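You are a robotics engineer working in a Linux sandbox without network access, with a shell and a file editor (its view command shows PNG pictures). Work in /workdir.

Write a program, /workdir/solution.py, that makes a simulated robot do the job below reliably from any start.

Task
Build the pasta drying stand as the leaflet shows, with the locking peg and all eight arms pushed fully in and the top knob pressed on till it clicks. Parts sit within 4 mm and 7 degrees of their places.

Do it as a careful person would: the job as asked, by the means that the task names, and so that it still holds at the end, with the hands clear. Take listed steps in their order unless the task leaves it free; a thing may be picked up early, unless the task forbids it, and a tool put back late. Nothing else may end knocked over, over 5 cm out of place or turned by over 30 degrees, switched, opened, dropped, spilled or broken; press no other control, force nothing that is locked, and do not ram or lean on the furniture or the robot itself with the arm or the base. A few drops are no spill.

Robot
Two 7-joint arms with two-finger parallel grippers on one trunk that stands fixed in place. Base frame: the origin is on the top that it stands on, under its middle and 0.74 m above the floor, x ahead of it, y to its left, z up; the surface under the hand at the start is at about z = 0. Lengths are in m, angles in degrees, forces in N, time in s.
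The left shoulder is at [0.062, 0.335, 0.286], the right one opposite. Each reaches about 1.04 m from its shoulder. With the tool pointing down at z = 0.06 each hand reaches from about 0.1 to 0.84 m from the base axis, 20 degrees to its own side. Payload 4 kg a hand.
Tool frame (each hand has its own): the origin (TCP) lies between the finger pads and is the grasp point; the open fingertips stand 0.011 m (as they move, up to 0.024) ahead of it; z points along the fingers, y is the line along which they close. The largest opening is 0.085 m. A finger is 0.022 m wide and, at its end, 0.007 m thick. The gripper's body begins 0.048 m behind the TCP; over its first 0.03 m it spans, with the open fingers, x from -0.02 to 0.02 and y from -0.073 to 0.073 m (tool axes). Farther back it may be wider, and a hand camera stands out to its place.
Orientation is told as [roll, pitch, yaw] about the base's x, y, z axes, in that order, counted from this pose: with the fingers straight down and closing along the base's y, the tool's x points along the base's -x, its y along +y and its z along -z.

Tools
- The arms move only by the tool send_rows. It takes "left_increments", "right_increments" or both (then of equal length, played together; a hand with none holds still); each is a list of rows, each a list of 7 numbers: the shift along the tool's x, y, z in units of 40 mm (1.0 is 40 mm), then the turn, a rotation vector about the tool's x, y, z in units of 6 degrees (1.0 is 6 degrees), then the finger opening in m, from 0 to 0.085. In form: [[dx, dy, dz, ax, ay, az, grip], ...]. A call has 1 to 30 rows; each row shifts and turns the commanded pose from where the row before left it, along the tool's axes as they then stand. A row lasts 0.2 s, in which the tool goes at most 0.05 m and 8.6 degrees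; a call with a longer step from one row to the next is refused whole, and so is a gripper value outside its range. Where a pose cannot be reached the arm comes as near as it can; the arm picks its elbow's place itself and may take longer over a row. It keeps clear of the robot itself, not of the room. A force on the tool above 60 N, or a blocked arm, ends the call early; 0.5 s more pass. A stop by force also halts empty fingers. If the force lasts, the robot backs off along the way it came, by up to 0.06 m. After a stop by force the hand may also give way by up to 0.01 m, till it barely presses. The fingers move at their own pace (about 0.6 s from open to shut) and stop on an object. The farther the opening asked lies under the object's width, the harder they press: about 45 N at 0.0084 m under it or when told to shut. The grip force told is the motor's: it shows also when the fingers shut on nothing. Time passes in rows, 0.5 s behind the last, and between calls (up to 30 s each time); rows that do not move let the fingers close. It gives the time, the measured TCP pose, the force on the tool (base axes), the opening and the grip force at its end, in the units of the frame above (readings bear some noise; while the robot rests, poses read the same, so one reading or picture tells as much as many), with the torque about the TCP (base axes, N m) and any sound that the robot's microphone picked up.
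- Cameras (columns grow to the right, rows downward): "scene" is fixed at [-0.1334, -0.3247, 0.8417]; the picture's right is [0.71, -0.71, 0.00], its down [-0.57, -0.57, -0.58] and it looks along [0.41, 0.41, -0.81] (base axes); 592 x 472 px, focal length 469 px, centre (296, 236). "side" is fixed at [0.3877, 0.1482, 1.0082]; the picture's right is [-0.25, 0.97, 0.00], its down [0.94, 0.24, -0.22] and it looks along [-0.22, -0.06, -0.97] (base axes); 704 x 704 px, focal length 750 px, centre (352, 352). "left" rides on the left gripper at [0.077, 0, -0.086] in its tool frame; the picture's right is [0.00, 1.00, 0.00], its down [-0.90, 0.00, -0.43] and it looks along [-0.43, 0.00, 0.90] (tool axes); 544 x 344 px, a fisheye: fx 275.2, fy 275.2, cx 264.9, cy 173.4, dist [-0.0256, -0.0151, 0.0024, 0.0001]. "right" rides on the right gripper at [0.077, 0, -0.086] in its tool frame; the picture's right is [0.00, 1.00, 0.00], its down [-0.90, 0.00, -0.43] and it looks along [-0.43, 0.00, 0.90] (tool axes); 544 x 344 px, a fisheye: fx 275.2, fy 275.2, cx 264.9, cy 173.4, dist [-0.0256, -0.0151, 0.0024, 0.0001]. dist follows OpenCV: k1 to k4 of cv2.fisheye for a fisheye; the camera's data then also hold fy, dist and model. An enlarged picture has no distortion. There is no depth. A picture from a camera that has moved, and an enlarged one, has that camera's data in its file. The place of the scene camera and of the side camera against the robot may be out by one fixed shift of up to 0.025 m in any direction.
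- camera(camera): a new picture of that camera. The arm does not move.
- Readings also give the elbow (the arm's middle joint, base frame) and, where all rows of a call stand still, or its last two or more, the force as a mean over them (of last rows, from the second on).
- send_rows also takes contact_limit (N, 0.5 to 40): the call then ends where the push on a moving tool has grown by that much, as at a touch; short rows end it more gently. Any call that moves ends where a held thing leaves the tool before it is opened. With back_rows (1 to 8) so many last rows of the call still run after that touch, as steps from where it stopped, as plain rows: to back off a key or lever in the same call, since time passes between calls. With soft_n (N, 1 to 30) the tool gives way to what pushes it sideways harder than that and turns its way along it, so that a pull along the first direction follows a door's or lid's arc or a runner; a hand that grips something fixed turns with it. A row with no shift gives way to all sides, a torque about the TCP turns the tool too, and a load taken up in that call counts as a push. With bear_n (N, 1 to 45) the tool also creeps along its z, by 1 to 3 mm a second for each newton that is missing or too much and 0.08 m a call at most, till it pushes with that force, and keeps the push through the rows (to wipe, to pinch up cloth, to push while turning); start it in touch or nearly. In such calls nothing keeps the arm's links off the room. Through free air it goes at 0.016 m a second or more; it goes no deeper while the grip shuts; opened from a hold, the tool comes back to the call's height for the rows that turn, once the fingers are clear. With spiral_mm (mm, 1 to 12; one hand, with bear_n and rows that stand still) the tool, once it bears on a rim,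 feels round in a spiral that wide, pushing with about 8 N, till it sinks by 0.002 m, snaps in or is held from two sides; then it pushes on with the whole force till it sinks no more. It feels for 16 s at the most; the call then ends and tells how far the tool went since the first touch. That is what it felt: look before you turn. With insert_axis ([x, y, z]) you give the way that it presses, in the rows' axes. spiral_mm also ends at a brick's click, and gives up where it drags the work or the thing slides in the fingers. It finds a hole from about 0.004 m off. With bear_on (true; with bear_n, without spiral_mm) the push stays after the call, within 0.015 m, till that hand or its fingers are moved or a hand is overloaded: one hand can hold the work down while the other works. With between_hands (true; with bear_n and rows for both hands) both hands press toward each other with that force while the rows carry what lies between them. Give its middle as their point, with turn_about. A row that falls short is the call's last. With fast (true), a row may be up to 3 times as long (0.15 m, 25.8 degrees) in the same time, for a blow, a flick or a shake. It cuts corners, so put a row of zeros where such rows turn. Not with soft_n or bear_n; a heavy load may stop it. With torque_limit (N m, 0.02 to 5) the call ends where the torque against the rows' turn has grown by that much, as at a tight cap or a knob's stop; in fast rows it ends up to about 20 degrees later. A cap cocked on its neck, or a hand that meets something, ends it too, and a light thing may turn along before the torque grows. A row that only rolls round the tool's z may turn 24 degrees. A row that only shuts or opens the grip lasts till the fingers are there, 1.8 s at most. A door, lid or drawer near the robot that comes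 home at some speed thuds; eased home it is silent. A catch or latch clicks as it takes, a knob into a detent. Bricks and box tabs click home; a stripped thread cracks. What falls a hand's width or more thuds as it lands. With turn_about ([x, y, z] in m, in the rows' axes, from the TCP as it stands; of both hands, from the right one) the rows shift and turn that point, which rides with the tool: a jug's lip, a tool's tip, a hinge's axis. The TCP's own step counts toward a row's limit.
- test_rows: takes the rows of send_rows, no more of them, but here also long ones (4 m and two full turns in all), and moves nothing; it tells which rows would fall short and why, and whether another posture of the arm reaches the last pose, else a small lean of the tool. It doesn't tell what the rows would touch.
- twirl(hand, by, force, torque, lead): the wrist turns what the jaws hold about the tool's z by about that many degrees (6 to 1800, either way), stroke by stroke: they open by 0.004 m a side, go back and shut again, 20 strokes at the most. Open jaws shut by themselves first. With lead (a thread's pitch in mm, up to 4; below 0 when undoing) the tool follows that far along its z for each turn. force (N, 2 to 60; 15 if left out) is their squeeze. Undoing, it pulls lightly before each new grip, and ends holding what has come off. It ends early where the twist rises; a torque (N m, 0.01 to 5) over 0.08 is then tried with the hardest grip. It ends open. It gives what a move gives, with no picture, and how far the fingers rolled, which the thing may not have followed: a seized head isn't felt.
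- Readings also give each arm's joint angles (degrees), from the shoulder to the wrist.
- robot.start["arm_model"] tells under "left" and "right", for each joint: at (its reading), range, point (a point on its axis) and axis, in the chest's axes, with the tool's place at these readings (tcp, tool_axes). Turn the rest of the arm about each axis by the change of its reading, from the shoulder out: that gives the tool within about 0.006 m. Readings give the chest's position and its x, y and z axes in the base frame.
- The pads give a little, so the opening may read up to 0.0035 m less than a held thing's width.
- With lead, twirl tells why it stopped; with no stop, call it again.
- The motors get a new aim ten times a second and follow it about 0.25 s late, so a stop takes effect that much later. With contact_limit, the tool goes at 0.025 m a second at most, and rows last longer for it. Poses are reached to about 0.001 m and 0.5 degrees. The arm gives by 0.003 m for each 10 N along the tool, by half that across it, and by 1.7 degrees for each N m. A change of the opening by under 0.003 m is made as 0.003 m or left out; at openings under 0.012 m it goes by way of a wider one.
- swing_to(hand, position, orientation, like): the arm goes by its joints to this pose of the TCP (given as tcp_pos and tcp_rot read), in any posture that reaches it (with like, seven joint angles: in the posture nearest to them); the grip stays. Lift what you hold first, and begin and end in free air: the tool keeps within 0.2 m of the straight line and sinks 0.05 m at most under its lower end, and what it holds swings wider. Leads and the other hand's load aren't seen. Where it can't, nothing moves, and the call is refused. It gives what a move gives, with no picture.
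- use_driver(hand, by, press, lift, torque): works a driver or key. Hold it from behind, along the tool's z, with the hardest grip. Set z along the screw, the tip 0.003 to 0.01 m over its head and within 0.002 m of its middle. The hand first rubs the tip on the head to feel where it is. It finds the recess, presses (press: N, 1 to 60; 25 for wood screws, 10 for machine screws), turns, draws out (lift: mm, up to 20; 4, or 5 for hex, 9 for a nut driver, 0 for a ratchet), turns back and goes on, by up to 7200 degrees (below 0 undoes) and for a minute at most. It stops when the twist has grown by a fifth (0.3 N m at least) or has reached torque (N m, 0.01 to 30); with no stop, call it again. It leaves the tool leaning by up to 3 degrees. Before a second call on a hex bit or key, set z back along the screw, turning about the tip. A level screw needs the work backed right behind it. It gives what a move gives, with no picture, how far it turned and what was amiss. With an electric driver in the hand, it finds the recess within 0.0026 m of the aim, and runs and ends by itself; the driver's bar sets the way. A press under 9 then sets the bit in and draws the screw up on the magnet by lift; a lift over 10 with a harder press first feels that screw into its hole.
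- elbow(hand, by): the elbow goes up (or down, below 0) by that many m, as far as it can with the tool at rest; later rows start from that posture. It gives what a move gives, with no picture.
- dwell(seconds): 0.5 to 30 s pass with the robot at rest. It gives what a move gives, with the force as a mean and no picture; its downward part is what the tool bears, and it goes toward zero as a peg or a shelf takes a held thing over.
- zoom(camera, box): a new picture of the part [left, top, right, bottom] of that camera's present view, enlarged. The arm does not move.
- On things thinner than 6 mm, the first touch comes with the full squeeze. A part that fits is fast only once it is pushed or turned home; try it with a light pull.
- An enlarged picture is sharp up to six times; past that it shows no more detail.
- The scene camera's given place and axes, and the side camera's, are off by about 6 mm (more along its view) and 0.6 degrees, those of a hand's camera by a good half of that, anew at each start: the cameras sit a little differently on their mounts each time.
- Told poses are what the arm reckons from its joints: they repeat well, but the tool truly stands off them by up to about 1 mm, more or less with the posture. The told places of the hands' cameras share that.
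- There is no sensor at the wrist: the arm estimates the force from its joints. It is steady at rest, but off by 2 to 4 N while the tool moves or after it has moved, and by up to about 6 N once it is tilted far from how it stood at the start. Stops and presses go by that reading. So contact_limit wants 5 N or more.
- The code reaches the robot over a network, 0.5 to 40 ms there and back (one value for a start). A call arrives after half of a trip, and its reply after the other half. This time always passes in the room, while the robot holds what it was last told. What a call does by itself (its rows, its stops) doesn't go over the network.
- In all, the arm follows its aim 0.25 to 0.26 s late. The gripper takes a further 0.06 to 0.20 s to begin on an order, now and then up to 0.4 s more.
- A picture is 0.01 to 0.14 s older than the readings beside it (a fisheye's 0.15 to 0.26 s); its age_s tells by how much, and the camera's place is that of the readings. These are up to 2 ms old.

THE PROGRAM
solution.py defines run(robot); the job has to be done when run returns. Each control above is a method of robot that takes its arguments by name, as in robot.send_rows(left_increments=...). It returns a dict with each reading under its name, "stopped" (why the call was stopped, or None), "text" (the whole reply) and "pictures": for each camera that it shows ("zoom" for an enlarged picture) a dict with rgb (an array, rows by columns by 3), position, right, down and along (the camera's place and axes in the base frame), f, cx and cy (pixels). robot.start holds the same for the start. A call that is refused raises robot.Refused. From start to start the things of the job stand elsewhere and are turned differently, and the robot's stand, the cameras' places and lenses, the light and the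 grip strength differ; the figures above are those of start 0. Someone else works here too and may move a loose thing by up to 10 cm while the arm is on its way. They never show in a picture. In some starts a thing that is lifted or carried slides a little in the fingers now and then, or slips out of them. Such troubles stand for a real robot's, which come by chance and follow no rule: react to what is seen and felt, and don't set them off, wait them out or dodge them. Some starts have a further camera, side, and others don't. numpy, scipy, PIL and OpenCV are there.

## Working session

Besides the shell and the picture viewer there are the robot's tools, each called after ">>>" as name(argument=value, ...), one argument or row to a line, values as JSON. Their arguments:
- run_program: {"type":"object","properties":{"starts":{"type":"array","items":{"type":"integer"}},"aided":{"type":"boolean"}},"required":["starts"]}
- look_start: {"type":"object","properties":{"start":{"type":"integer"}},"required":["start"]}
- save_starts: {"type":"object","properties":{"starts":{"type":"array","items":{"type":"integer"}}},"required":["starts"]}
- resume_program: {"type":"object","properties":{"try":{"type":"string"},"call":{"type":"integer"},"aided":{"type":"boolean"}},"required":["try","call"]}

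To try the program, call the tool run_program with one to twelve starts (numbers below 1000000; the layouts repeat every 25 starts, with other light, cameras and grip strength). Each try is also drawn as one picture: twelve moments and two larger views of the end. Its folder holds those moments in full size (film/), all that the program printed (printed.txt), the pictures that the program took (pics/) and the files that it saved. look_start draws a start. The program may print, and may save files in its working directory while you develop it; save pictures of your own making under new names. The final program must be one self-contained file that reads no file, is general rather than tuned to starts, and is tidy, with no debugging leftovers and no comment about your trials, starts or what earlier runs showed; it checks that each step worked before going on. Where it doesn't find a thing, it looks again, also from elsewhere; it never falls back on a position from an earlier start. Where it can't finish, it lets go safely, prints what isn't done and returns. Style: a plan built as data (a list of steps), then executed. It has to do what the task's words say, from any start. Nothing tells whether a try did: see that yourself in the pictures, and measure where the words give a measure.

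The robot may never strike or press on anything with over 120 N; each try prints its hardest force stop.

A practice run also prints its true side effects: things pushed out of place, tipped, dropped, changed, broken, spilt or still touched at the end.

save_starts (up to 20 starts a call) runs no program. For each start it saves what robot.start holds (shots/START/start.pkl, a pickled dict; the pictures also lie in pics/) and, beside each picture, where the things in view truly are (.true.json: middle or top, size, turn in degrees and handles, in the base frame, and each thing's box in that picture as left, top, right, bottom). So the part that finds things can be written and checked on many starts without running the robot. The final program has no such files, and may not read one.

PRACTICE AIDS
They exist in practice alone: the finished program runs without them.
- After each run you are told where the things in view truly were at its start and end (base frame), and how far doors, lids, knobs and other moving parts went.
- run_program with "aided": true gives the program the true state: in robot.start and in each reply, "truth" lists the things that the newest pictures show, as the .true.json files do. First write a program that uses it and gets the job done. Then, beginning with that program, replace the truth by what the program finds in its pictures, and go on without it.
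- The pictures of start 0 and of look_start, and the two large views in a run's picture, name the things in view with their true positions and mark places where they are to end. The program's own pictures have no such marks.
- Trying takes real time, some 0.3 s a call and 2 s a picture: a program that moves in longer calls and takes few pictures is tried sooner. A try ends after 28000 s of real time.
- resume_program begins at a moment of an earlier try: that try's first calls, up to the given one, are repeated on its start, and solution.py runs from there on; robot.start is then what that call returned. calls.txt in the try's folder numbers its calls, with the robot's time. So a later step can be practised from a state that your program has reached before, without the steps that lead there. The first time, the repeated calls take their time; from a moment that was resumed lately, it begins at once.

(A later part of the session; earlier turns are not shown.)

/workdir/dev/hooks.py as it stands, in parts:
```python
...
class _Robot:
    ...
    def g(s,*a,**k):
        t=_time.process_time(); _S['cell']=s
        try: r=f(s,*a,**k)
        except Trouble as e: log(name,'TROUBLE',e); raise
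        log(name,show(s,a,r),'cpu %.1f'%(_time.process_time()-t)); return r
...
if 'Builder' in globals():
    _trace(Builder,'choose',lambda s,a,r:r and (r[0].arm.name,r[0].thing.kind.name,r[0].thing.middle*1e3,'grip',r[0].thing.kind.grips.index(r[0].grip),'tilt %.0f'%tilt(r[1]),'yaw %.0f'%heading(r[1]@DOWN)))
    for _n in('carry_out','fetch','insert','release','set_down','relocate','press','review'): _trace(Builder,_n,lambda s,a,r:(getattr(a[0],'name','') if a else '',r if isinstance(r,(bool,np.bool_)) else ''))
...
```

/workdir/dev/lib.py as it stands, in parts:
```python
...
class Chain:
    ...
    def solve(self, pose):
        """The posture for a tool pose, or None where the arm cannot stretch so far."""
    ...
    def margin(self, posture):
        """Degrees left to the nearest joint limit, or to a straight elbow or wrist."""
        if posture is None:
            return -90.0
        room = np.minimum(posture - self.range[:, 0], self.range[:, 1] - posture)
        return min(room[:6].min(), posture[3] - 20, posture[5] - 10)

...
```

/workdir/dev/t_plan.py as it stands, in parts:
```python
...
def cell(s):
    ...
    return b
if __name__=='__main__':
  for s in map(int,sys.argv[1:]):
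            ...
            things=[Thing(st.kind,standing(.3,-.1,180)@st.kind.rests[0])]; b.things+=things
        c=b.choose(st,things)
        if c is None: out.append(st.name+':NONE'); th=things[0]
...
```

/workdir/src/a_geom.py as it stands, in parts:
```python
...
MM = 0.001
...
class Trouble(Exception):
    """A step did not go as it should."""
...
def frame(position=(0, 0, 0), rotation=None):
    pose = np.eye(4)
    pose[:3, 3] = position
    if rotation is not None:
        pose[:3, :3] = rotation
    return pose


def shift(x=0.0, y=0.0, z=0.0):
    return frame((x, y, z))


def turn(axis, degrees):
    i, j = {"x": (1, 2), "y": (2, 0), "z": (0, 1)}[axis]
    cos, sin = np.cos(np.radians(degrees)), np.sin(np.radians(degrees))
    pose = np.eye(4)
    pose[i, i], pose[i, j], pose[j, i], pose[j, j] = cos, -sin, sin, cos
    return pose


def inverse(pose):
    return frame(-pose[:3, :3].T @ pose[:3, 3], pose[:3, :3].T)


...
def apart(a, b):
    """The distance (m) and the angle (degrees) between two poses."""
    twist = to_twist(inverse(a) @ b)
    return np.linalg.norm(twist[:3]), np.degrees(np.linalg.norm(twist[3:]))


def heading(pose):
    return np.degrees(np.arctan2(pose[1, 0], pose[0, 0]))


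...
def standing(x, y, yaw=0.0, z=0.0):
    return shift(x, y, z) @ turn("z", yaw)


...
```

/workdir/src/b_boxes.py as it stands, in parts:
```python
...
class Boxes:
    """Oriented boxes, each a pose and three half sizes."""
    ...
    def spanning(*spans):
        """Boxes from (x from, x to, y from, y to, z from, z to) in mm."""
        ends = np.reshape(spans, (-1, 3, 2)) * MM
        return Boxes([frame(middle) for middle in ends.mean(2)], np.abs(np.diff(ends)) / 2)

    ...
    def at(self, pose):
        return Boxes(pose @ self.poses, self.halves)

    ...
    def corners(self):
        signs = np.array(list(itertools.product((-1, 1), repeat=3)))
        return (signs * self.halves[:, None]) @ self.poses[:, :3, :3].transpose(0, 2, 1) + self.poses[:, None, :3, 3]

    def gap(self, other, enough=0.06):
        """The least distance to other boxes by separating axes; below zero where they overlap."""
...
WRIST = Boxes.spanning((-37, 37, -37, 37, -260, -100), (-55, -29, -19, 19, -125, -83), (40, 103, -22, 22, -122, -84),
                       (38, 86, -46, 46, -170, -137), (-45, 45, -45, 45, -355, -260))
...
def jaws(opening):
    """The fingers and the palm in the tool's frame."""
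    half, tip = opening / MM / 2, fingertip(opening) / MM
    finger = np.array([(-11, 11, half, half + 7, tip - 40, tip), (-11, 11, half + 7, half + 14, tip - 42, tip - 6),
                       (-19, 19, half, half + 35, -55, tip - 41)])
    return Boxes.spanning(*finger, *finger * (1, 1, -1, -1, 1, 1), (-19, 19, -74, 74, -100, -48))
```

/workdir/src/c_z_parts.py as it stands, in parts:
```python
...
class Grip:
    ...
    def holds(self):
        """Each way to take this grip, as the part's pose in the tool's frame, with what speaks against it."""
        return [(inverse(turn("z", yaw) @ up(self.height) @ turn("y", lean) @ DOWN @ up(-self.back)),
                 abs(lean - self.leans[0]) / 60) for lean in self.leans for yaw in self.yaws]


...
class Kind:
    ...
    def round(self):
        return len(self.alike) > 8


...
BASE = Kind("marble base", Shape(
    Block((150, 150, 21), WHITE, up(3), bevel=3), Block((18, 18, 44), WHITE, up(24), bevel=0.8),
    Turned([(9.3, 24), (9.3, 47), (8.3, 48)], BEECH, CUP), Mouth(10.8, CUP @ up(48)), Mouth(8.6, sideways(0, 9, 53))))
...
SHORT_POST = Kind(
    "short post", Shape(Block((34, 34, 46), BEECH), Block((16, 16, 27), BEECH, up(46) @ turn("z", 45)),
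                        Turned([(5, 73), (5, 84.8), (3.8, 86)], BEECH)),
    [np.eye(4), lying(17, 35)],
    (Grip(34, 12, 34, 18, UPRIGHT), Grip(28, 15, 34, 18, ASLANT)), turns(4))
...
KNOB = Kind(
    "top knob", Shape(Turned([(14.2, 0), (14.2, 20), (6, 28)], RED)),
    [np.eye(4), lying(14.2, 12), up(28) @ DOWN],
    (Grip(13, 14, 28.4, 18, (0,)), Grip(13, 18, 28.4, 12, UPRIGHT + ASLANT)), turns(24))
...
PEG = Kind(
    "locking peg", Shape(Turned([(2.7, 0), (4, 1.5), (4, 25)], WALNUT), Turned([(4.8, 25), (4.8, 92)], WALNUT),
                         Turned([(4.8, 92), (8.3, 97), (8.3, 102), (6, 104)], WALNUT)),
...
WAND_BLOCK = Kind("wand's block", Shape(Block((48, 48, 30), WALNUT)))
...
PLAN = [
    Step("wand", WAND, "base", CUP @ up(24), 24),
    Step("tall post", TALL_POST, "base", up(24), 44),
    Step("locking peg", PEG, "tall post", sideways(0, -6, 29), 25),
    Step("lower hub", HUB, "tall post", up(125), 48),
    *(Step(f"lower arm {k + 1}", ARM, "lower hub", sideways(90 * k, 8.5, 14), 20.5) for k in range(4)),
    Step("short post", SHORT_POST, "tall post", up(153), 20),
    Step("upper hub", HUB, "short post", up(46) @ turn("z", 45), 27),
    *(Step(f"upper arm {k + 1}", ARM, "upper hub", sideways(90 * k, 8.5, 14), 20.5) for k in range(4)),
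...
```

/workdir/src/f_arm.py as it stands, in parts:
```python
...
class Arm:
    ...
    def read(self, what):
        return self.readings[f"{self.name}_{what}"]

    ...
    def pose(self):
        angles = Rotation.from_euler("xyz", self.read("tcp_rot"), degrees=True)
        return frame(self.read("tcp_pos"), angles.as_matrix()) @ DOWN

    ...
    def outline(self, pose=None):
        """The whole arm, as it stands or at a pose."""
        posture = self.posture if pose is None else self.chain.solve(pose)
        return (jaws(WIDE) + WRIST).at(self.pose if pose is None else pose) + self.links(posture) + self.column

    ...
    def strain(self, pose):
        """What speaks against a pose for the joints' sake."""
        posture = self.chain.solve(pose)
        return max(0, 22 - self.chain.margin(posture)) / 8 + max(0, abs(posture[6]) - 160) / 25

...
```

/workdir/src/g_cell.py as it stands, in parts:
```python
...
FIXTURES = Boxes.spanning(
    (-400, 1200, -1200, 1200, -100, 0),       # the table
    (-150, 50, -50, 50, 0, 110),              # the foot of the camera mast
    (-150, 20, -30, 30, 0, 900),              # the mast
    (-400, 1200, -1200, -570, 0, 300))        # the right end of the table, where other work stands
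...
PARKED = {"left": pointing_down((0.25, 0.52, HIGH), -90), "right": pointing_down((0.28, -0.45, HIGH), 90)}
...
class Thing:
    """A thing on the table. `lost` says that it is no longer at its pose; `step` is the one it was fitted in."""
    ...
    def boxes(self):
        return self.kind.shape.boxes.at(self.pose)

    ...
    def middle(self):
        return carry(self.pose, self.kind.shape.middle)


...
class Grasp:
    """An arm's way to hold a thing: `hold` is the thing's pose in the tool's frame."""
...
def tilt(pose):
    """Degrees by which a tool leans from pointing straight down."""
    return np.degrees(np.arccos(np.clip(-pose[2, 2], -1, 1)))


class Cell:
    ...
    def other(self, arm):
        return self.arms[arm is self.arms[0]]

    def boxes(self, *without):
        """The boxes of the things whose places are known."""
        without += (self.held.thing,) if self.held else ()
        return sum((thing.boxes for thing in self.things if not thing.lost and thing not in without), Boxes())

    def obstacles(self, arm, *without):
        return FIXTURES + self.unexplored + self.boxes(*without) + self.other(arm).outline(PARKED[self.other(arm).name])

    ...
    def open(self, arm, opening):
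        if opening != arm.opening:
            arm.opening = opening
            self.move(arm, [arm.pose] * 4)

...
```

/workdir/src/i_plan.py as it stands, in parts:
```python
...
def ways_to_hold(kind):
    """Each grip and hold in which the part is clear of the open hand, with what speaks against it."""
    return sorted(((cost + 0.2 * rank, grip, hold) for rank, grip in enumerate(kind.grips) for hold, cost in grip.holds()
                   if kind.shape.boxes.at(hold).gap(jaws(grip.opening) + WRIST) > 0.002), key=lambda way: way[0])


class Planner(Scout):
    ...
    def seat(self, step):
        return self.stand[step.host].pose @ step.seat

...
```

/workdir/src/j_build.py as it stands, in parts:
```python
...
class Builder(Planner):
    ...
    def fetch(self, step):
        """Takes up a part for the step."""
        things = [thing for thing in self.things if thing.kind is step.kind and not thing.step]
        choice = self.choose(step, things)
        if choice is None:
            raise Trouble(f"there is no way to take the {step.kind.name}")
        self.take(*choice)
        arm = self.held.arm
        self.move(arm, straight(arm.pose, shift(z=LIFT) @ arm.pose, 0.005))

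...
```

```bash
cd /workdir/dev && ls ../src && cat > t_why.py <<'EOF'
from t_plan import *
def why(b,arm,pose,opening,obst):
    q=arm.chain.solve(pose)
    if q is None: return 'noIK'
    hand,wrist,links=jaws(opening).at(pose),WRIST.at(pose),arm.links(q)
    return 'q%s marg %.0f hand %.1f wrist %.1f links %.1f self %.1f'%(q.round(),arm.chain.margin(q),hand.gap(obst)*1e3,wrist.gap(obst)*1e3,links.gap(obst)*1e3,(hand+wrist).gap(arm.column+links[:1])*1e3)
def upto(s,name):
    b=cell(s)
    for st in PLAN:
        if st.name==name: return b,st
        th=[t for t in b.things if t.kind is st.kind and not t.step][0]; th.step=st; th.pose=b.seat(st); b.stand[st.name]=th
if __name__=='__main__':
  for s,name in((2,'locking peg'),(3,'locking peg'),(0,'upper hub'),(0,'lower hub'),(1,'top knob'),(1,'wand')):
    b,st=upto(s,name); print('==',s,name,b.stand['base'].pose[:2,3],round(heading(b.stand['base'].pose)))
    for th in [t for t in b.things if t.kind is st.kind and not t.step]:
      print(' thing',th.middle)
      for arm in b.arms:
        ob=b.obstacles(arm,th)
        for c,grip,hold in ways_to_hold(st.kind)[:(8 if 'peg' in name else 1)]:
            if st.kind.grips.index(grip): continue
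            pick=min([th.pose@t@inverse(hold) for t in st.kind.alike],key=tilt); pl=min([b.seat(st)@t@inverse(hold) for t in st.kind.alike],key=tilt)
            print('  ',arm.name,'%.2f'%c,'pick %.0f'%tilt(pick),why(b,arm,pick,grip.opening,ob),'| place',why(b,arm,pl,grip.opening,ob))
EOF
python3 t_why.py
```

```text
a_geom.py
b_boxes.py
c_shapes.py
c_z_parts.py
d_chain.py
e_view.py
f_arm.py
g_cell.py
h_scout.py
i_plan.py
j_build.py
== 2 locking peg [0.26 0.08] -60
 thing [ 0.21 -0.41  0.02]
   left 0.00 pick 0 noIK | place q[ 53.  30.   0. 119.   0.  30.   7.] marg 20 hand 12.0 wrist -13.0 links 60.0 self 60.0
   left 0.17 pick 10 noIK | place q[ 54.  35.   0. 109.   2.  46.   5.] marg 36 hand 18.0 wrist 5.0 links 60.0 self 60.0
   left 0.17 pick 10 noIK | place q[ 51.  27.   0. 130.  -6.  14.  15.] marg 4 hand -5.1 wrist -20.6 links 60.0 self 60.0
   left 0.33 pick 20 noIK | place q[54. 42.  0. 98.  2. 60.  4.] marg 47 hand 17.7 wrist 19.4 links 60.0 self 60.0
   left 0.33 pick 20 noIK | place q[ 49.  26.   0. 140.  32.  -7. -22.] marg -17 hand -22.7 wrist -39.2 links 60.0 self 60.0
   right 0.00 pick 0 q[ -30.   27.    0.  157.    0.   -4. -148.] marg -14 hand 3.8 wrist 60.0 links 60.0 self -3.1 | place q[  58.   35.    0.  109.   -0.   37. -118.] marg 27 hand 12.0 wrist -13.0 links 60.0 self 60.0
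   right 0.17 pick 10 noIK | place q[ 51.  34.   0. 113. -18.  31. -96.] marg 21 hand 18.0 wrist 5.0 links 60.0 self 60.0
   right 0.17 pick 10 q[ -22.   29.    0.  148.   18.   13. -174.] marg -3 hand 3.8 wrist 60.0 links 60.0 self 15.5 | place q[  65.   38.    0.  103.   12.   45. -133.] marg 35 hand -5.1 wrist -20.6 links 60.0 self 60.0
   right 0.33 pick 20 noIK | place q[ 44.  34.   0. 117. -41.  30. -68.] marg 20 hand 17.7 wrist 19.4 links 60.0 self 60.0
   right 0.33 pick 20 q[ -17.   33.    0.  139.   15.   27. -175.] marg 6 hand 3.2 wrist 60.0 links 60.0 self 35.9 | place q[  70.   43.    0.   96.   19.   56. -142.] marg 46 hand -22.7 wrist -39.2 links 60.0 self 60.0
== 3 locking peg [0.28 0.1 ] -81
 thing [ 0.22 -0.37  0.02]
   left 0.00 pick 0 noIK | place q[ 51.  29.   0. 122.  -0.  29.  30.] marg 19 hand 12.0 wrist -13.0 links 60.0 self 60.0
   left 0.17 pick 10 q[82. 74.  0. 26. 10. 79. 91.] marg 6 hand 4.0 wrist -19.7 links -19.3 self 60.0 | place q[ 55.  34.   0. 113.   7.  43.  21.] marg 32 hand 18.0 wrist 5.0 links 60.0 self 60.0
   left 0.17 pick 10 noIK | place q[ 45.  26.   0. 131. -22.  16.  56.] marg 6 hand -5.1 wrist -20.6 links 60.0 self 60.0
   left 0.33 pick 20 q[87. 75.  0. 27. 20. 79. 84.] marg 7 hand 3.2 wrist -51.2 links -70.1 self 60.0 | place q[ 58.  40.   0. 103.   9.  56.  17.] marg 42 hand 17.7 wrist 19.4 links 60.0 self 60.0
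   left 0.33 pick 20 noIK | place q[ 39.  26.   0. 139. -91.  13. 132.] marg 3 hand -22.7 wrist -39.2 links 60.0 self 60.0
   right 0.00 pick 0 q[ -16.   28.    0.  159.    0.   -7. -159.] marg -17 hand 4.0 wrist 60.0 links 60.0 self -10.9 | place q[  59.   36.    0.  105.    0.   38. -140.] marg 28 hand 12.0 wrist -13.0 links 60.0 self 60.0
   right 0.17 pick 10 noIK | place q[  54.   33.    0.  114.  -16.   27. -121.] marg 17 hand 18.0 wrist 5.0 links 60.0 self 60.0
   right 0.17 pick 10 q[ -11.   29.    0.  149.   13.   12. -177.] marg -4 hand 4.0 wrist 60.0 links 60.0 self 18.5 | place q[  64.   41.    0.   96.    7.   51. -150.] marg 41 hand -5.1 wrist -20.6 links 60.0 self 60.0
   right 0.33 pick 20 noIK | place q[ 48.  33.   0. 121. -50.  20. -83.] marg 10 hand 17.7 wrist 19.4 links 60.0 self 60.0
   right 0.33 pick 20 q[  -8.   33.    0.  140.   10.   26. -177.] marg 5 hand 3.2 wrist 60.0 links 60.0 self 39.9 | place q[  67.   47.    0.   87.   12.   64. -155.] marg 53 hand -22.7 wrist -39.2 links 60.0 self 60.0
== 0 upper hub [0.3  0.21] -83
 thing [0.14 0.42 0.01]
   left 0.00 pick 0 noIK | place q[  27.   -1.    0.  119.   -0.   62. -169.] marg 26 hand 15.0 wrist 60.0 links 60.0 self 60.0
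   right 0.00 pick 0 noIK | place q[66. 41.  0. 56.  0. 82. 76.] marg 35 hand 15.0 wrist 60.0 links 60.0 self 60.0
== 0 lower hub [0.3  0.21] -83
 thing [0.16 0.29 0.01]
   left 0.00 pick 0 noIK | place q[  27.    6.    0.  128.   -0.   46. -124.] marg 17 hand 20.0 wrist 60.0 links 60.0 self 60.0
   right 0.00 pick 0 q[81. 59.  0. 62.  0. 59. -5.] marg 42 hand -26.6 wrist -5.3 links -5.2 self 60.0 | place q[66. 44.  0. 65.  0. 71. 31.] marg 45 hand 20.0 wrist 60.0 links 60.0 self 60.0
 thing [0.14 0.42 0.01]
   left 0.00 pick 0 noIK | place q[  27.    6.    0.  128.   -0.   46. -124.] marg 17 hand 20.0 wrist 60.0 links 60.0 self 60.0
   right 0.00 pick 0 noIK | place q[66. 44.  0. 65.  0. 71. 31.] marg 45 hand 20.0 wrist 60.0 links 60.0 self 60.0
== 1 top knob [0.35 0.1 ] -86
 thing [0.32 0.26 0.01]
   left 0.00 pick 0 q[  15.   31.    0.  140.   -0.    9. -115.] marg -1 hand 5.8 wrist -20.3 links 60.0 self 60.0 | place q[  37.   11.    0.  100.    0.   69. -131.] marg 45 hand 5.8 wrist 60.0 links 60.0 self 60.0
   right 0.00 pick 0 q[66. 61.  0. 58.  0. 61. 34.] marg 38 hand 5.8 wrist -20.3 links 60.0 self 60.0 | place q[56. 31.  0. 70.  0. 79. 38.] marg 38 hand 5.8 wrist 60.0 links 60.0 self 60.0
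== 1 wand [0.35 0.1 ] -86
 thing [0.39 0.36 0.06]
   left 0.00 pick 0 q[ -5.  21.   0. 123.   0.  35. -79.] marg 22 hand 25.0 wrist 60.0 links 60.0 self 60.0 | place q[  35.   16.    0.  127.    0.   37. -129.] marg 18 hand 38.6 wrist 60.0 links 60.0 self 60.0
   right 0.00 pick 0 noIK | place q[62. 41.  0. 80.  0. 59. 32.] marg 49 hand 38.6 wrist 60.0 links 60.0 self 60.0
```

```bash
cd /workdir && cat > src/i_plan.py <<'EOF'


# ---------------------------------------------------------------- choosing how to take a part

BEFORE, LIFT, HOVER = 0.06, 0.035, 0.012
BLOCKED, AWKWARD, REGRASP = 100.0, 6.0, 2.5


def backed(pose, distance=BEFORE):
    return pose @ shift(z=-distance)


def nearest_alike(kind, pose, like):
    """Of the poses in which a part looks the same as at `pose`, the one turned most nearly as `like` is."""
    pose = max((pose @ turned for turned in kind.alike), key=lambda pose: np.sum(pose[:3, :3] * like[:3, :3]))
    return pose @ turn("z", heading(inverse(pose) @ like)) if kind.round else pose


@functools.lru_cache(maxsize=None)
def ways_to_hold(kind):
    """Each grip and hold in which the part is clear of the open hand, with what speaks against it."""
    return sorted(((cost + 0.2 * rank, grip, hold) for rank, grip in enumerate(kind.grips) for hold, cost in grip.holds()
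                   if kind.shape.boxes.at(hold).gap(jaws(grip.opening) + WRIST) > 0.002), key=lambda way: way[0])


@dataclass(eq=False)
class Place:
    """A part's pose, and the shift by which the part leaves it."""

    kind: Kind
    pose: np.ndarray
    way_out: np.ndarray = field(default_factory=lambda: shift(z=LIFT))


@dataclass
class Choice:
    """A grasp with the tool's pose for taking it, and all that speaks against it."""

    cost: float
    grasp: Grasp = None
    tool: np.ndarray = None


class Planner(Scout):
    """Weighs the arms, parts and grips against each other."""

    def seat(self, step):
        return self.stand[step.host].pose @ step.seat

    def place_of(self, step):
        seat = self.seat(step)
        return Place(step.kind, seat, frame(seat[:3, 2] * (step.depth * MM + HOVER)))

    @staticmethod
    def working_at(place, grasp, obstacles, bound=BLOCKED):
        """The best tool pose for a grasp on a part at a place, with its cost, if that lies under the bound."""
        arm, grip, best = grasp.arm, grasp.grip, Choice(BLOCKED)
        for tool in sorted((place.pose @ turned @ inverse(grasp.hold) for turned in place.kind.alike), key=tilt):
            cost, room, aside = (tilt(tool) / 40) ** 2, 0.01, place.way_out @ tool
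            if cost >= min(bound, best.cost) or tilt(tool) > 100:
                break
            for pose, opening in ((tool, grip.opening), (tool, grip.width * MM), (aside, grip.width * MM),
                                  (backed(tool), grip.opening), (backed(tool, BEFORE / 2), grip.opening)):
                room = min(room, arm.room(pose, jaws(opening), obstacles))
                if room < 0.0015:
                    break
            else:
                cost += (arm.strain(tool) + arm.strain(aside)) / 2 + (1 - room / 0.01) ** 2
                best = min(best, Choice(cost, grasp, tool), key=lambda choice: choice.cost)
        return best

    def choose(self, things, place, *without, bound=BLOCKED / 2):
        """The best way to take one of the things to the place."""
        best = Choice(bound)
        for arm in self.arms:
            around = {thing: self.obstacles(arm, thing, *without) for thing in things}
            rested = 0.15 * (apart(arm.pose, PARKED[arm.name])[0] < 0.02)
            for against, grip, hold in ways_to_hold(place.kind):
                against += rested
                against += self.working_at(place, Grasp(arm, None, grip, hold), around[things[0]], best.cost - against).cost
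                for thing in things:
                    way = against + np.linalg.norm(thing.middle - place.pose[:3, 3])
                    pick = self.working_at(Place(thing.kind, thing.pose), Grasp(arm, thing, grip, hold), around[thing],
                                           best.cost - way)
                    if way + pick.cost < best.cost:
                        best = Choice(way + pick.cost, pick.grasp, pick.tool)
        return best

    def stand_ins(self, thing):
        """Copies of the thing, at rest in all ways on the most open spots of the table."""
        others = sum((arm.column for arm in self.arms), FIXTURES[1:] + self.boxes(thing))
        post, spots = Boxes.spanning((-1, 1, -1, 1, 0, 300)), []
        grid = itertools.product(np.arange(0.22, 0.52, 0.03), np.arange(-0.36, self.stand["base"].pose[1, 3] + 0.2, 0.03))
        for spot in sorted(grid, key=lambda spot: -post.at(shift(*spot)).gap(others, 0.2)):
            if len(spots) < 4 and all(np.hypot(*np.subtract(spot, other)) > 0.1 for other in spots):
                spots.append(spot)
        rests = [rest for rest in thing.kind.rests if thing.kind.shape.boxes.at(rest).corners()[..., 2].min() < MM]
        copies = [Thing(thing.kind, standing(*spot, yaw) @ rest)
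                  for spot in spots for rest in rests for yaw in range(0, 360 // len(thing.kind.footprints(rest)), 45)]
        return [copy for copy in copies if copy.boxes.gap(others) > 0.015]

    def stopovers(self, thing, step):
        """Places on the table from which the thing can be fitted, with the cost of that, the best first."""
        copies = self.stand_ins(thing)
        while copies and (onward := self.choose(copies, self.place_of(step), thing)).grasp:
            copies.remove(onward.grasp.thing)
            yield onward.cost, Place(thing.kind, onward.grasp.thing.pose)

    def plan(self, step):
        """How to take a part for the step, and where to set it down first if it cannot go there directly."""
        things = [thing for thing in self.things if thing.kind is step.kind and not thing.step]
        best, stopover = self.choose(things, self.place_of(step)), None
        if best.cost > AWKWARD:
            for onward, place in itertools.islice(self.stopovers(things[0], step), 12):
                choice = self.choose(things, place, bound=best.cost - onward - REGRASP)
                if choice.grasp:
                    best, stopover = Choice(choice.cost + onward + REGRASP, choice.grasp, choice.tool), place
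        if not best.grasp:
            raise Trouble(f"there is no way to take the {step.kind.name}")
        return best, stopover
EOF
python3 - <<'EOF'
p='/workdir/src/i_plan.py'; s=open(p).read()
s=s.replace("for yaw in range(0, 360 // len(thing.kind.footprints(rest)), 45)]","for yaw in range(0, 90 if rest[2, 2] > 0.9 else 360, 45)]")
open(p,'w').write(s)
p='/workdir/dev/t_plan.py'; s=open(p).read()
a=s.index("        c=b.choose"); z=s.index("        th.step=st")
s=s[:a]+'''        txt=''
        try:
            for k in range(3):
                c,stop=b.plan(st); g=c.grasp; th=g.thing; pl=b.working_at(stop or b.place_of(st),g,b.obstacles(g.arm,th))
                txt+='%s%d:%.0f/%.0f(%.1f)'%(g.arm.name[0],st.kind.grips.index(g.grip),tilt(c.tool),tilt(pl.tool),c.cost)
                if not stop: break
                th.pose=stop.pose; txt+='@%s>'%th.middle[:2]
        except Trouble: txt+=st.name+':NONE'; th=things[0]
        out.append(txt)
'''+s[z:]
open(p,'w').write(s)
EOF
cd dev; (python3 t_plan.py 0 1 2 3 4 5 > /tmp/p1 2>&1 &  python3 t_plan.py 6 7 8 9 10 11 12 > /tmp/p2 2>&1; wait); cat /tmp/p1 /tmp/p2; grep -ho '"name": "[a-z ]*"' ../shots/*/pics/*.true.json | sort | uniq -c
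```

```text
0 l0:15/15(1.4) l0:0/0(0.5) l0:0/30(1.5) l0:30/30(4.4) l0:0/0(0.8) l0:0/0(0.8) r0:10/10(1.0) r1:15/0(0.9) l1:60/60(7.6) upper hub:NONE l0:0/0(0.9) l0:0/0(0.7) l0:10/18(1.3) l0:0/0(0.5) l1:15/15(2.2) 59.5s
1 l0:0/0(0.5) l0:0/0(0.2) r2:30/30(2.3) r0:0/0(0.2) l0:0/0(0.7) l0:0/0(0.7) l0:0/0(0.8) l0:0/0(0.9) l0:15/15(1.0) r0:0/0(0.7) l0:0/0(0.9) l0:0/0(0.8) l0:0/15(1.0) l0:0/0(0.7) l1:30/30(5.1) 12.1s
2 r0:15/15(0.8) r0:0/0(0.2) l2:18/12(7.0)@[ 0.49 -0.12]>l2:2/30(1.7) r0:15/15(0.9) l0:0/0(0.7) l0:0/0(0.7) l0:10/18(1.4) l0:10/10(1.1) r0:15/15(0.8) r0:15/15(1.0) l0:10/10(1.1) l0:10/10(1.2) l1:18/10(1.4) l1:18/10(1.4) r1:0/0(0.7) 62.6s
3 r0:15/15(0.8) l0:0/0(0.2) l2:18/12(6.8)@[ 0.52 -0.12]>l2:2/30(1.7) r0:0/0(0.2) l0:0/0(0.7) l0:0/0(0.7) l0:0/15(1.0) l0:0/15(0.9) r0:15/15(0.8) r0:0/0(0.4) l0:10/10(1.2) l0:10/10(1.3) l0:10/18(1.2) l1:18/10(1.4) l1:30/30(3.2) 65.2s
4 l0:15/15(0.8) r0:0/0(0.2) locking peg:NONE r0:0/0(0.3) l0:0/0(0.8) l0:0/0(0.8) l0:0/15(1.2) l0:0/0(0.8) r0:15/15(0.9) r0:15/15(2.4) l0:0/0(0.6) l1:15/0(1.1) l1:15/0(1.1) l0:15/0(1.4) r1:15/15(1.6) 63.0s
5 l0:0/0(0.4) l0:0/0(0.2) r1:15/30(2.1) r0:0/0(0.5) l0:0/0(0.7) l0:0/0(0.7) l0:0/0(0.8) l0:0/0(0.7) r0:0/0(0.2) l0:30/30(4.5) l0:0/0(0.8) l0:0/0(0.9) l1:15/15(1.3) l1:15/0(1.1) l1:30/30(3.3) 11.6s
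6 r0:15/15(0.8) r0:0/0(0.1) l0:0/30(1.5) l0:30/30(2.2) l0:0/0(0.7) l0:0/0(0.8) r0:10/10(0.9) r0:10/10(1.1) r0:0/0(0.3) upper hub:NONE l0:0/0(0.6) l0:0/0(0.8) l0:10/18(1.7) l0:0/0(0.5) l1:30/30(3.2) 45.4s
7 l0:0/0(0.6) l0:0/0(0.2) l0:15/30(2.0) r0:0/0(0.2) l0:0/0(0.7) l0:0/0(0.8) l0:0/0(0.8) l0:10/18(1.3) l0:15/15(0.9) r0:0/0(0.3) l0:0/0(0.9) l0:0/0(0.9) l1:15/0(1.1) l1:15/0(1.0) r1:0/0(1.6) 13.6s
8 l0:15/15(0.8) l0:0/0(0.2) l0:15/30(1.9) r0:0/0(0.3) l0:0/0(0.7) l0:0/0(0.8) l0:0/15(1.0) l0:0/0(0.9) l0:15/15(0.8) r0:15/15(1.1) l0:0/0(0.9) l1:15/0(1.1) l0:10/10(1.1) l0:10/10(1.0) l1:30/30(3.6) 11.4s
9 l0:15/15(0.8) l0:0/0(0.2) r1:15/30(1.8) r0:0/0(0.2) l0:0/0(0.7) l0:0/0(0.8) l0:0/15(1.0) l0:0/15(1.0) l0:15/15(0.8) r0:15/15(1.0) l0:0/0(0.8) l1:15/0(1.2) l1:15/15(1.3) l1:15/0(1.1) l1:15/15(1.7) 11.3s
10 l0:15/15(0.7) l0:0/0(0.2) r2:18/12(8.0)@[ 0.4  -0.12]>l2:2/30(1.6) r0:0/0(0.2) l0:0/0(0.7) l0:0/0(0.8) l0:0/15(0.9) l0:0/15(0.9) l0:15/15(0.8) r0:15/15(1.0) l0:0/0(0.9) l0:10/10(1.0) l0:10/18(1.2) l1:18/10(1.4) l1:30/30(3.2) 63.6s
11 l0:15/15(0.8) l0:0/0(0.2) r0:0/30(2.2) r0:0/0(0.6) l0:0/0(0.7) l0:0/0(0.9) l0:0/0(0.8) l1:15/15(1.2) r0:0/0(0.2) r1:15/15(2.8) l1:15/0(1.0) l1:15/0(1.1) r1:15/0(1.2) r1:15/0(1.1) r1:15/15(1.6) 15.1s
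12 l0:15/15(0.7) l0:0/0(0.2) r1:30/30(2.8) r0:0/0(0.2) l0:0/0(0.7) l0:0/0(0.6) l0:0/15(0.9) l0:0/15(0.9) r0:15/15(0.8) r0:0/0(0.4) l0:0/0(0.8) l0:0/0(0.9) l0:0/15(0.9) l0:0/0(0.8) l1:30/30(3.3) 13.1s
    416 "name": "drying arm"
     52 "name": "locking peg"
     52 "name": "marble base"
     52 "name": "noodle wand"
     52 "name": "short post"
    104 "name": "square hub"
     52 "name": "tall post"
     52 "name": "top knob"
```

```bash
cd /workdir/dev && cat > t_why2.py <<'EOF'
from t_why import *
def nearest(b,bx,th,arm):
    o=[(bx.gap(t.boxes),t.step.name if t.step else t.kind.name) for t in b.things if t is not th]+[(bx.gap(FIXTURES[k:k+1]),'fix%d'%k) for k in range(4)]+[(bx.gap(b.other(arm).outline(PARKED[b.other(arm).name])),'other')]
    g,n=min(o); return '%s %.0f'%(n,g*1e3)
for s,name,k in((0,'upper hub',0),(6,'upper hub',0),(4,'locking peg',0),(0,'short post',0)):
    b,st=upto(s,name); ths=[t for t in b.things if t.kind is st.kind and not t.step]
    th=ths[0]; print('==',s,name,th.middle*1e3,round(heading(th.pose)),[ (t.kind.name,(t.middle[:2]*1e3).round()) for t in b.things if t.kind in(BASE,KNOB,SHORT_POST,WAND_BLOCK)])
    rows=[]
    for arm in b.arms:
        ob=b.obstacles(arm,th)
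        for c,grip,hold in ways_to_hold(st.kind):
            for t in st.kind.alike:
                p=th.pose@t@inverse(hold)
                if tilt(p)>70: continue
                r=[arm.room(x,jaws(grip.opening),ob) for x in(p,backed(p),shift(z=LIFT)@p)]
                if min(r)>-.9: rows.append((min(r),arm,grip,p,[p,backed(p),shift(z=LIFT)@p][int(np.argmin(r))],int(np.argmin(r))))
    for r,arm,grip,p,w,i in sorted(rows,key=lambda r:-r[0])[:7]:
        print('  %.1f'%(r*1e3),arm.name,'g',st.kind.grips.index(grip),'tilt %.0f'%tilt(p),i,why(b,arm,w,grip.opening,b.obstacles(arm,th)),'|',nearest(b,jaws(grip.opening).at(w),th,arm),'|',nearest(b,WRIST.at(w)+arm.links(arm.chain.solve(w)),th,arm))
EOF
python3 t_why2.py
```

```text
== 0 upper hub [137. 417.  14.] -102 [('marble base', array([302., 207.])), ('short post', array([302., 207.])), ("wand's block", array([420., 434.])), ('top knob', array([350., 348.]))]
  9.7 left g 0 tilt 30 0 q[-66.  40.   0. 141. -12.  30.   0.] marg 4 hand 9.7 wrist 47.9 links 60.0 self 34.4 | fix0 10 | fix0 48
  7.9 left g 0 tilt 45 0 q[-68.  50.   0. 128.  -9.  47. 180.] marg 17 hand 7.9 wrist 44.9 links 60.0 self 35.5 | fix0 8 | fix0 45
  5.6 left g 0 tilt 45 0 q[-68.  50.   0. 128.  -9.  47.  -0.] marg 17 hand 7.9 wrist 11.6 links 60.0 self 35.5 | fix0 8 | fix0 12
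  4.9 left g 1 tilt 30 0 q[-66.  40.   0. 141. -12.  29.   0.] marg 4 hand 4.9 wrist 45.9 links 60.0 self 31.8 | fix0 5 | fix0 46
  3.7 left g 1 tilt 45 0 q[-68.  50.   0. 128.  -9.  47. 180.] marg 17 hand 3.7 wrist 42.9 links 60.0 self 32.2 | fix0 4 | fix0 43
  3.7 left g 1 tilt 45 0 q[-68.  50.   0. 128.  -9.  47. 180.] marg 17 hand 3.7 wrist 42.9 links 60.0 self 32.2 | fix0 4 | fix0 43
  3.6 left g 1 tilt 45 0 q[-68.  50.   0. 128.  -9.  47.  -0.] marg 17 hand 3.7 wrist 9.6 links 60.0 self 32.2 | fix0 4 | fix0 10
== 6 upper hub [253. 440.  14.] -97 [('marble base', array([254., 168.])), ('short post', array([254., 168.])), ("wand's block", array([442., 242.])), ('top knob', array([286., 316.]))]
  12.0 left g 0 tilt 15 0 q[-44.  33.   0. 138. -25.  22. -15.] marg 7 hand 12.0 wrist 60.0 links 60.0 self 60.0 | fix0 12 | drying arm 60
  12.0 left g 0 tilt 15 0 q[-20.  34.   0. 135.  16.  25.  12.] marg 10 hand 12.0 wrist 60.0 links 60.0 self 60.0 | fix0 12 | drying arm 60
  12.0 left g 0 tilt 15 0 q[ -20.   34.    0.  135.   16.   25. -168.] marg 10 hand 12.0 wrist 60.0 links 60.0 self 60.0 | fix0 12 | drying arm 60
  12.0 left g 0 tilt 15 0 q[-44.  33.   0. 138. -25.  22. 165.] marg 7 hand 12.0 wrist 49.4 links 60.0 self 60.0 | fix0 12 | lower arm 3 49
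  12.0 right g 0 tilt 15 0 q[75. 75.  0. 29. -2. 62.  9.] marg 9 hand 12.0 wrist 32.7 links 57.5 self 60.0 | fix0 12 | lower arm 3 33
  9.7 left g 0 tilt 30 0 q[-52.  41.   0. 127. -23.  41.  -9.] marg 18 hand 9.7 wrist 47.9 links 60.0 self 60.0 | fix0 10 | fix0 48
  9.7 left g 0 tilt 30 0 q[-15.  42.   0. 123.  15.  44.   8.] marg 22 hand 9.7 wrist 47.9 links 60.0 self 60.0 | fix0 10 | fix0 48
== 4 locking peg [ 194.  -436.    20.5] 152 [('marble base', array([281.,  80.])), ('short post', array([276., 359.])), ("wand's block", array([395., 319.])), ('top knob', array([259., 263.]))]
  3.4 right g 2 tilt 20 0 q[ -35.   32.    0.  138.    5.   30. -178.] marg 7 hand 3.4 wrist 25.5 links 23.8 self 37.8 | drying arm 3 | fix3 24
  3.4 right g 1 tilt 20 0 q[ -35.   33.    0.  138.    5.   29. -178.] marg 7 hand 3.4 wrist 25.5 links 21.6 self 37.1 | drying arm 3 | fix3 22
  3.2 right g 0 tilt 20 0 q[ -35.   33.    0.  138.    5.   28. -178.] marg 7 hand 3.2 wrist 25.5 links 21.8 self 35.7 | rack 3 | fix3 22
  1.2 right g 1 tilt 25 0 q[-18.  35.   0. 138.  20.  32. 148.] marg 7 hand 1.2 wrist 60.0 links 60.0 self 37.1 | drying arm 1 | drying arm 60
  1.2 right g 2 tilt 25 0 q[-18.  34.   0. 137.  20.  32. 148.] marg 8 hand 1.2 wrist 60.0 links 60.0 self 37.8 | drying arm 1 | drying arm 60
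  1.2 right g 1 tilt 33 0 q[-21.  41.   0. 129.  13.  43. 156.] marg 16 hand 1.2 wrist 56.4 links 60.0 self 60.0 | drying arm 1 | drying arm 56
  1.2 right g 2 tilt 33 0 q[-21.  40.   0. 129.  13.  44. 156.] marg 16 hand 1.2 wrist 58.3 links 60.0 self 60.0 | drying arm 1 | drying arm 58
== 0 short post [261. 349.  43.] -68 [('marble base', array([302., 207.])), ('short post', array([261., 349.])), ("wand's block", array([420., 434.])), ('top knob', array([350., 348.]))]
  15.8 left g 1 tilt 60 0 q[ -71.   60.    0.  133.  -47.   51. -169.] marg 12 hand 15.8 wrist 25.5 links 60.0 self 56.1 | fix0 16 | hub 25
  -2.2 left g 1 tilt 60 0 q[-15.  62.   0.  98.  -6.  80. 178.] marg 37 hand 14.4 wrist 3.8 links 60.0 self 60.0 | top knob 14 | lower arm 3 4
  -4.1 left g 0 tilt 45 2 q[-14.  45.   0. 111.  -6.  69.  -3.] marg 34 hand 20.8 wrist 1.9 links 60.0 self 60.0 | lower arm 3 21 | lower arm 3 2
  -6.9 left g 1 tilt 45 0 q[-14.  50.   0. 111.  -6.  64.  -3.] marg 34 hand 16.5 wrist -0.9 links 60.0 self 60.0 | fix0 16 | wand's block -1
  -16.5 right g 0 tilt 15 0 q[ 79.  63.   0.  52.  15.  58. 116.] marg 32 hand 3.6 wrist -10.5 links 14.5 self 60.0 | wand 4 | lower arm 3 -10
  -17.7 left g 1 tilt 60 0 q[-71.  60.   0. 133. -47.  51.  11.] marg 12 hand 15.8 wrist -11.7 links 60.0 self 56.1 | fix0 16 | fix0 -12
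  -22.4 left g 0 tilt 30 0 q[-13.  39.   0. 124.  -6.  47. 176.] marg 21 hand 15.5 wrist -16.4 links 60.0 self 60.0 | lower arm 3 16 | lower arm 3 -16
```

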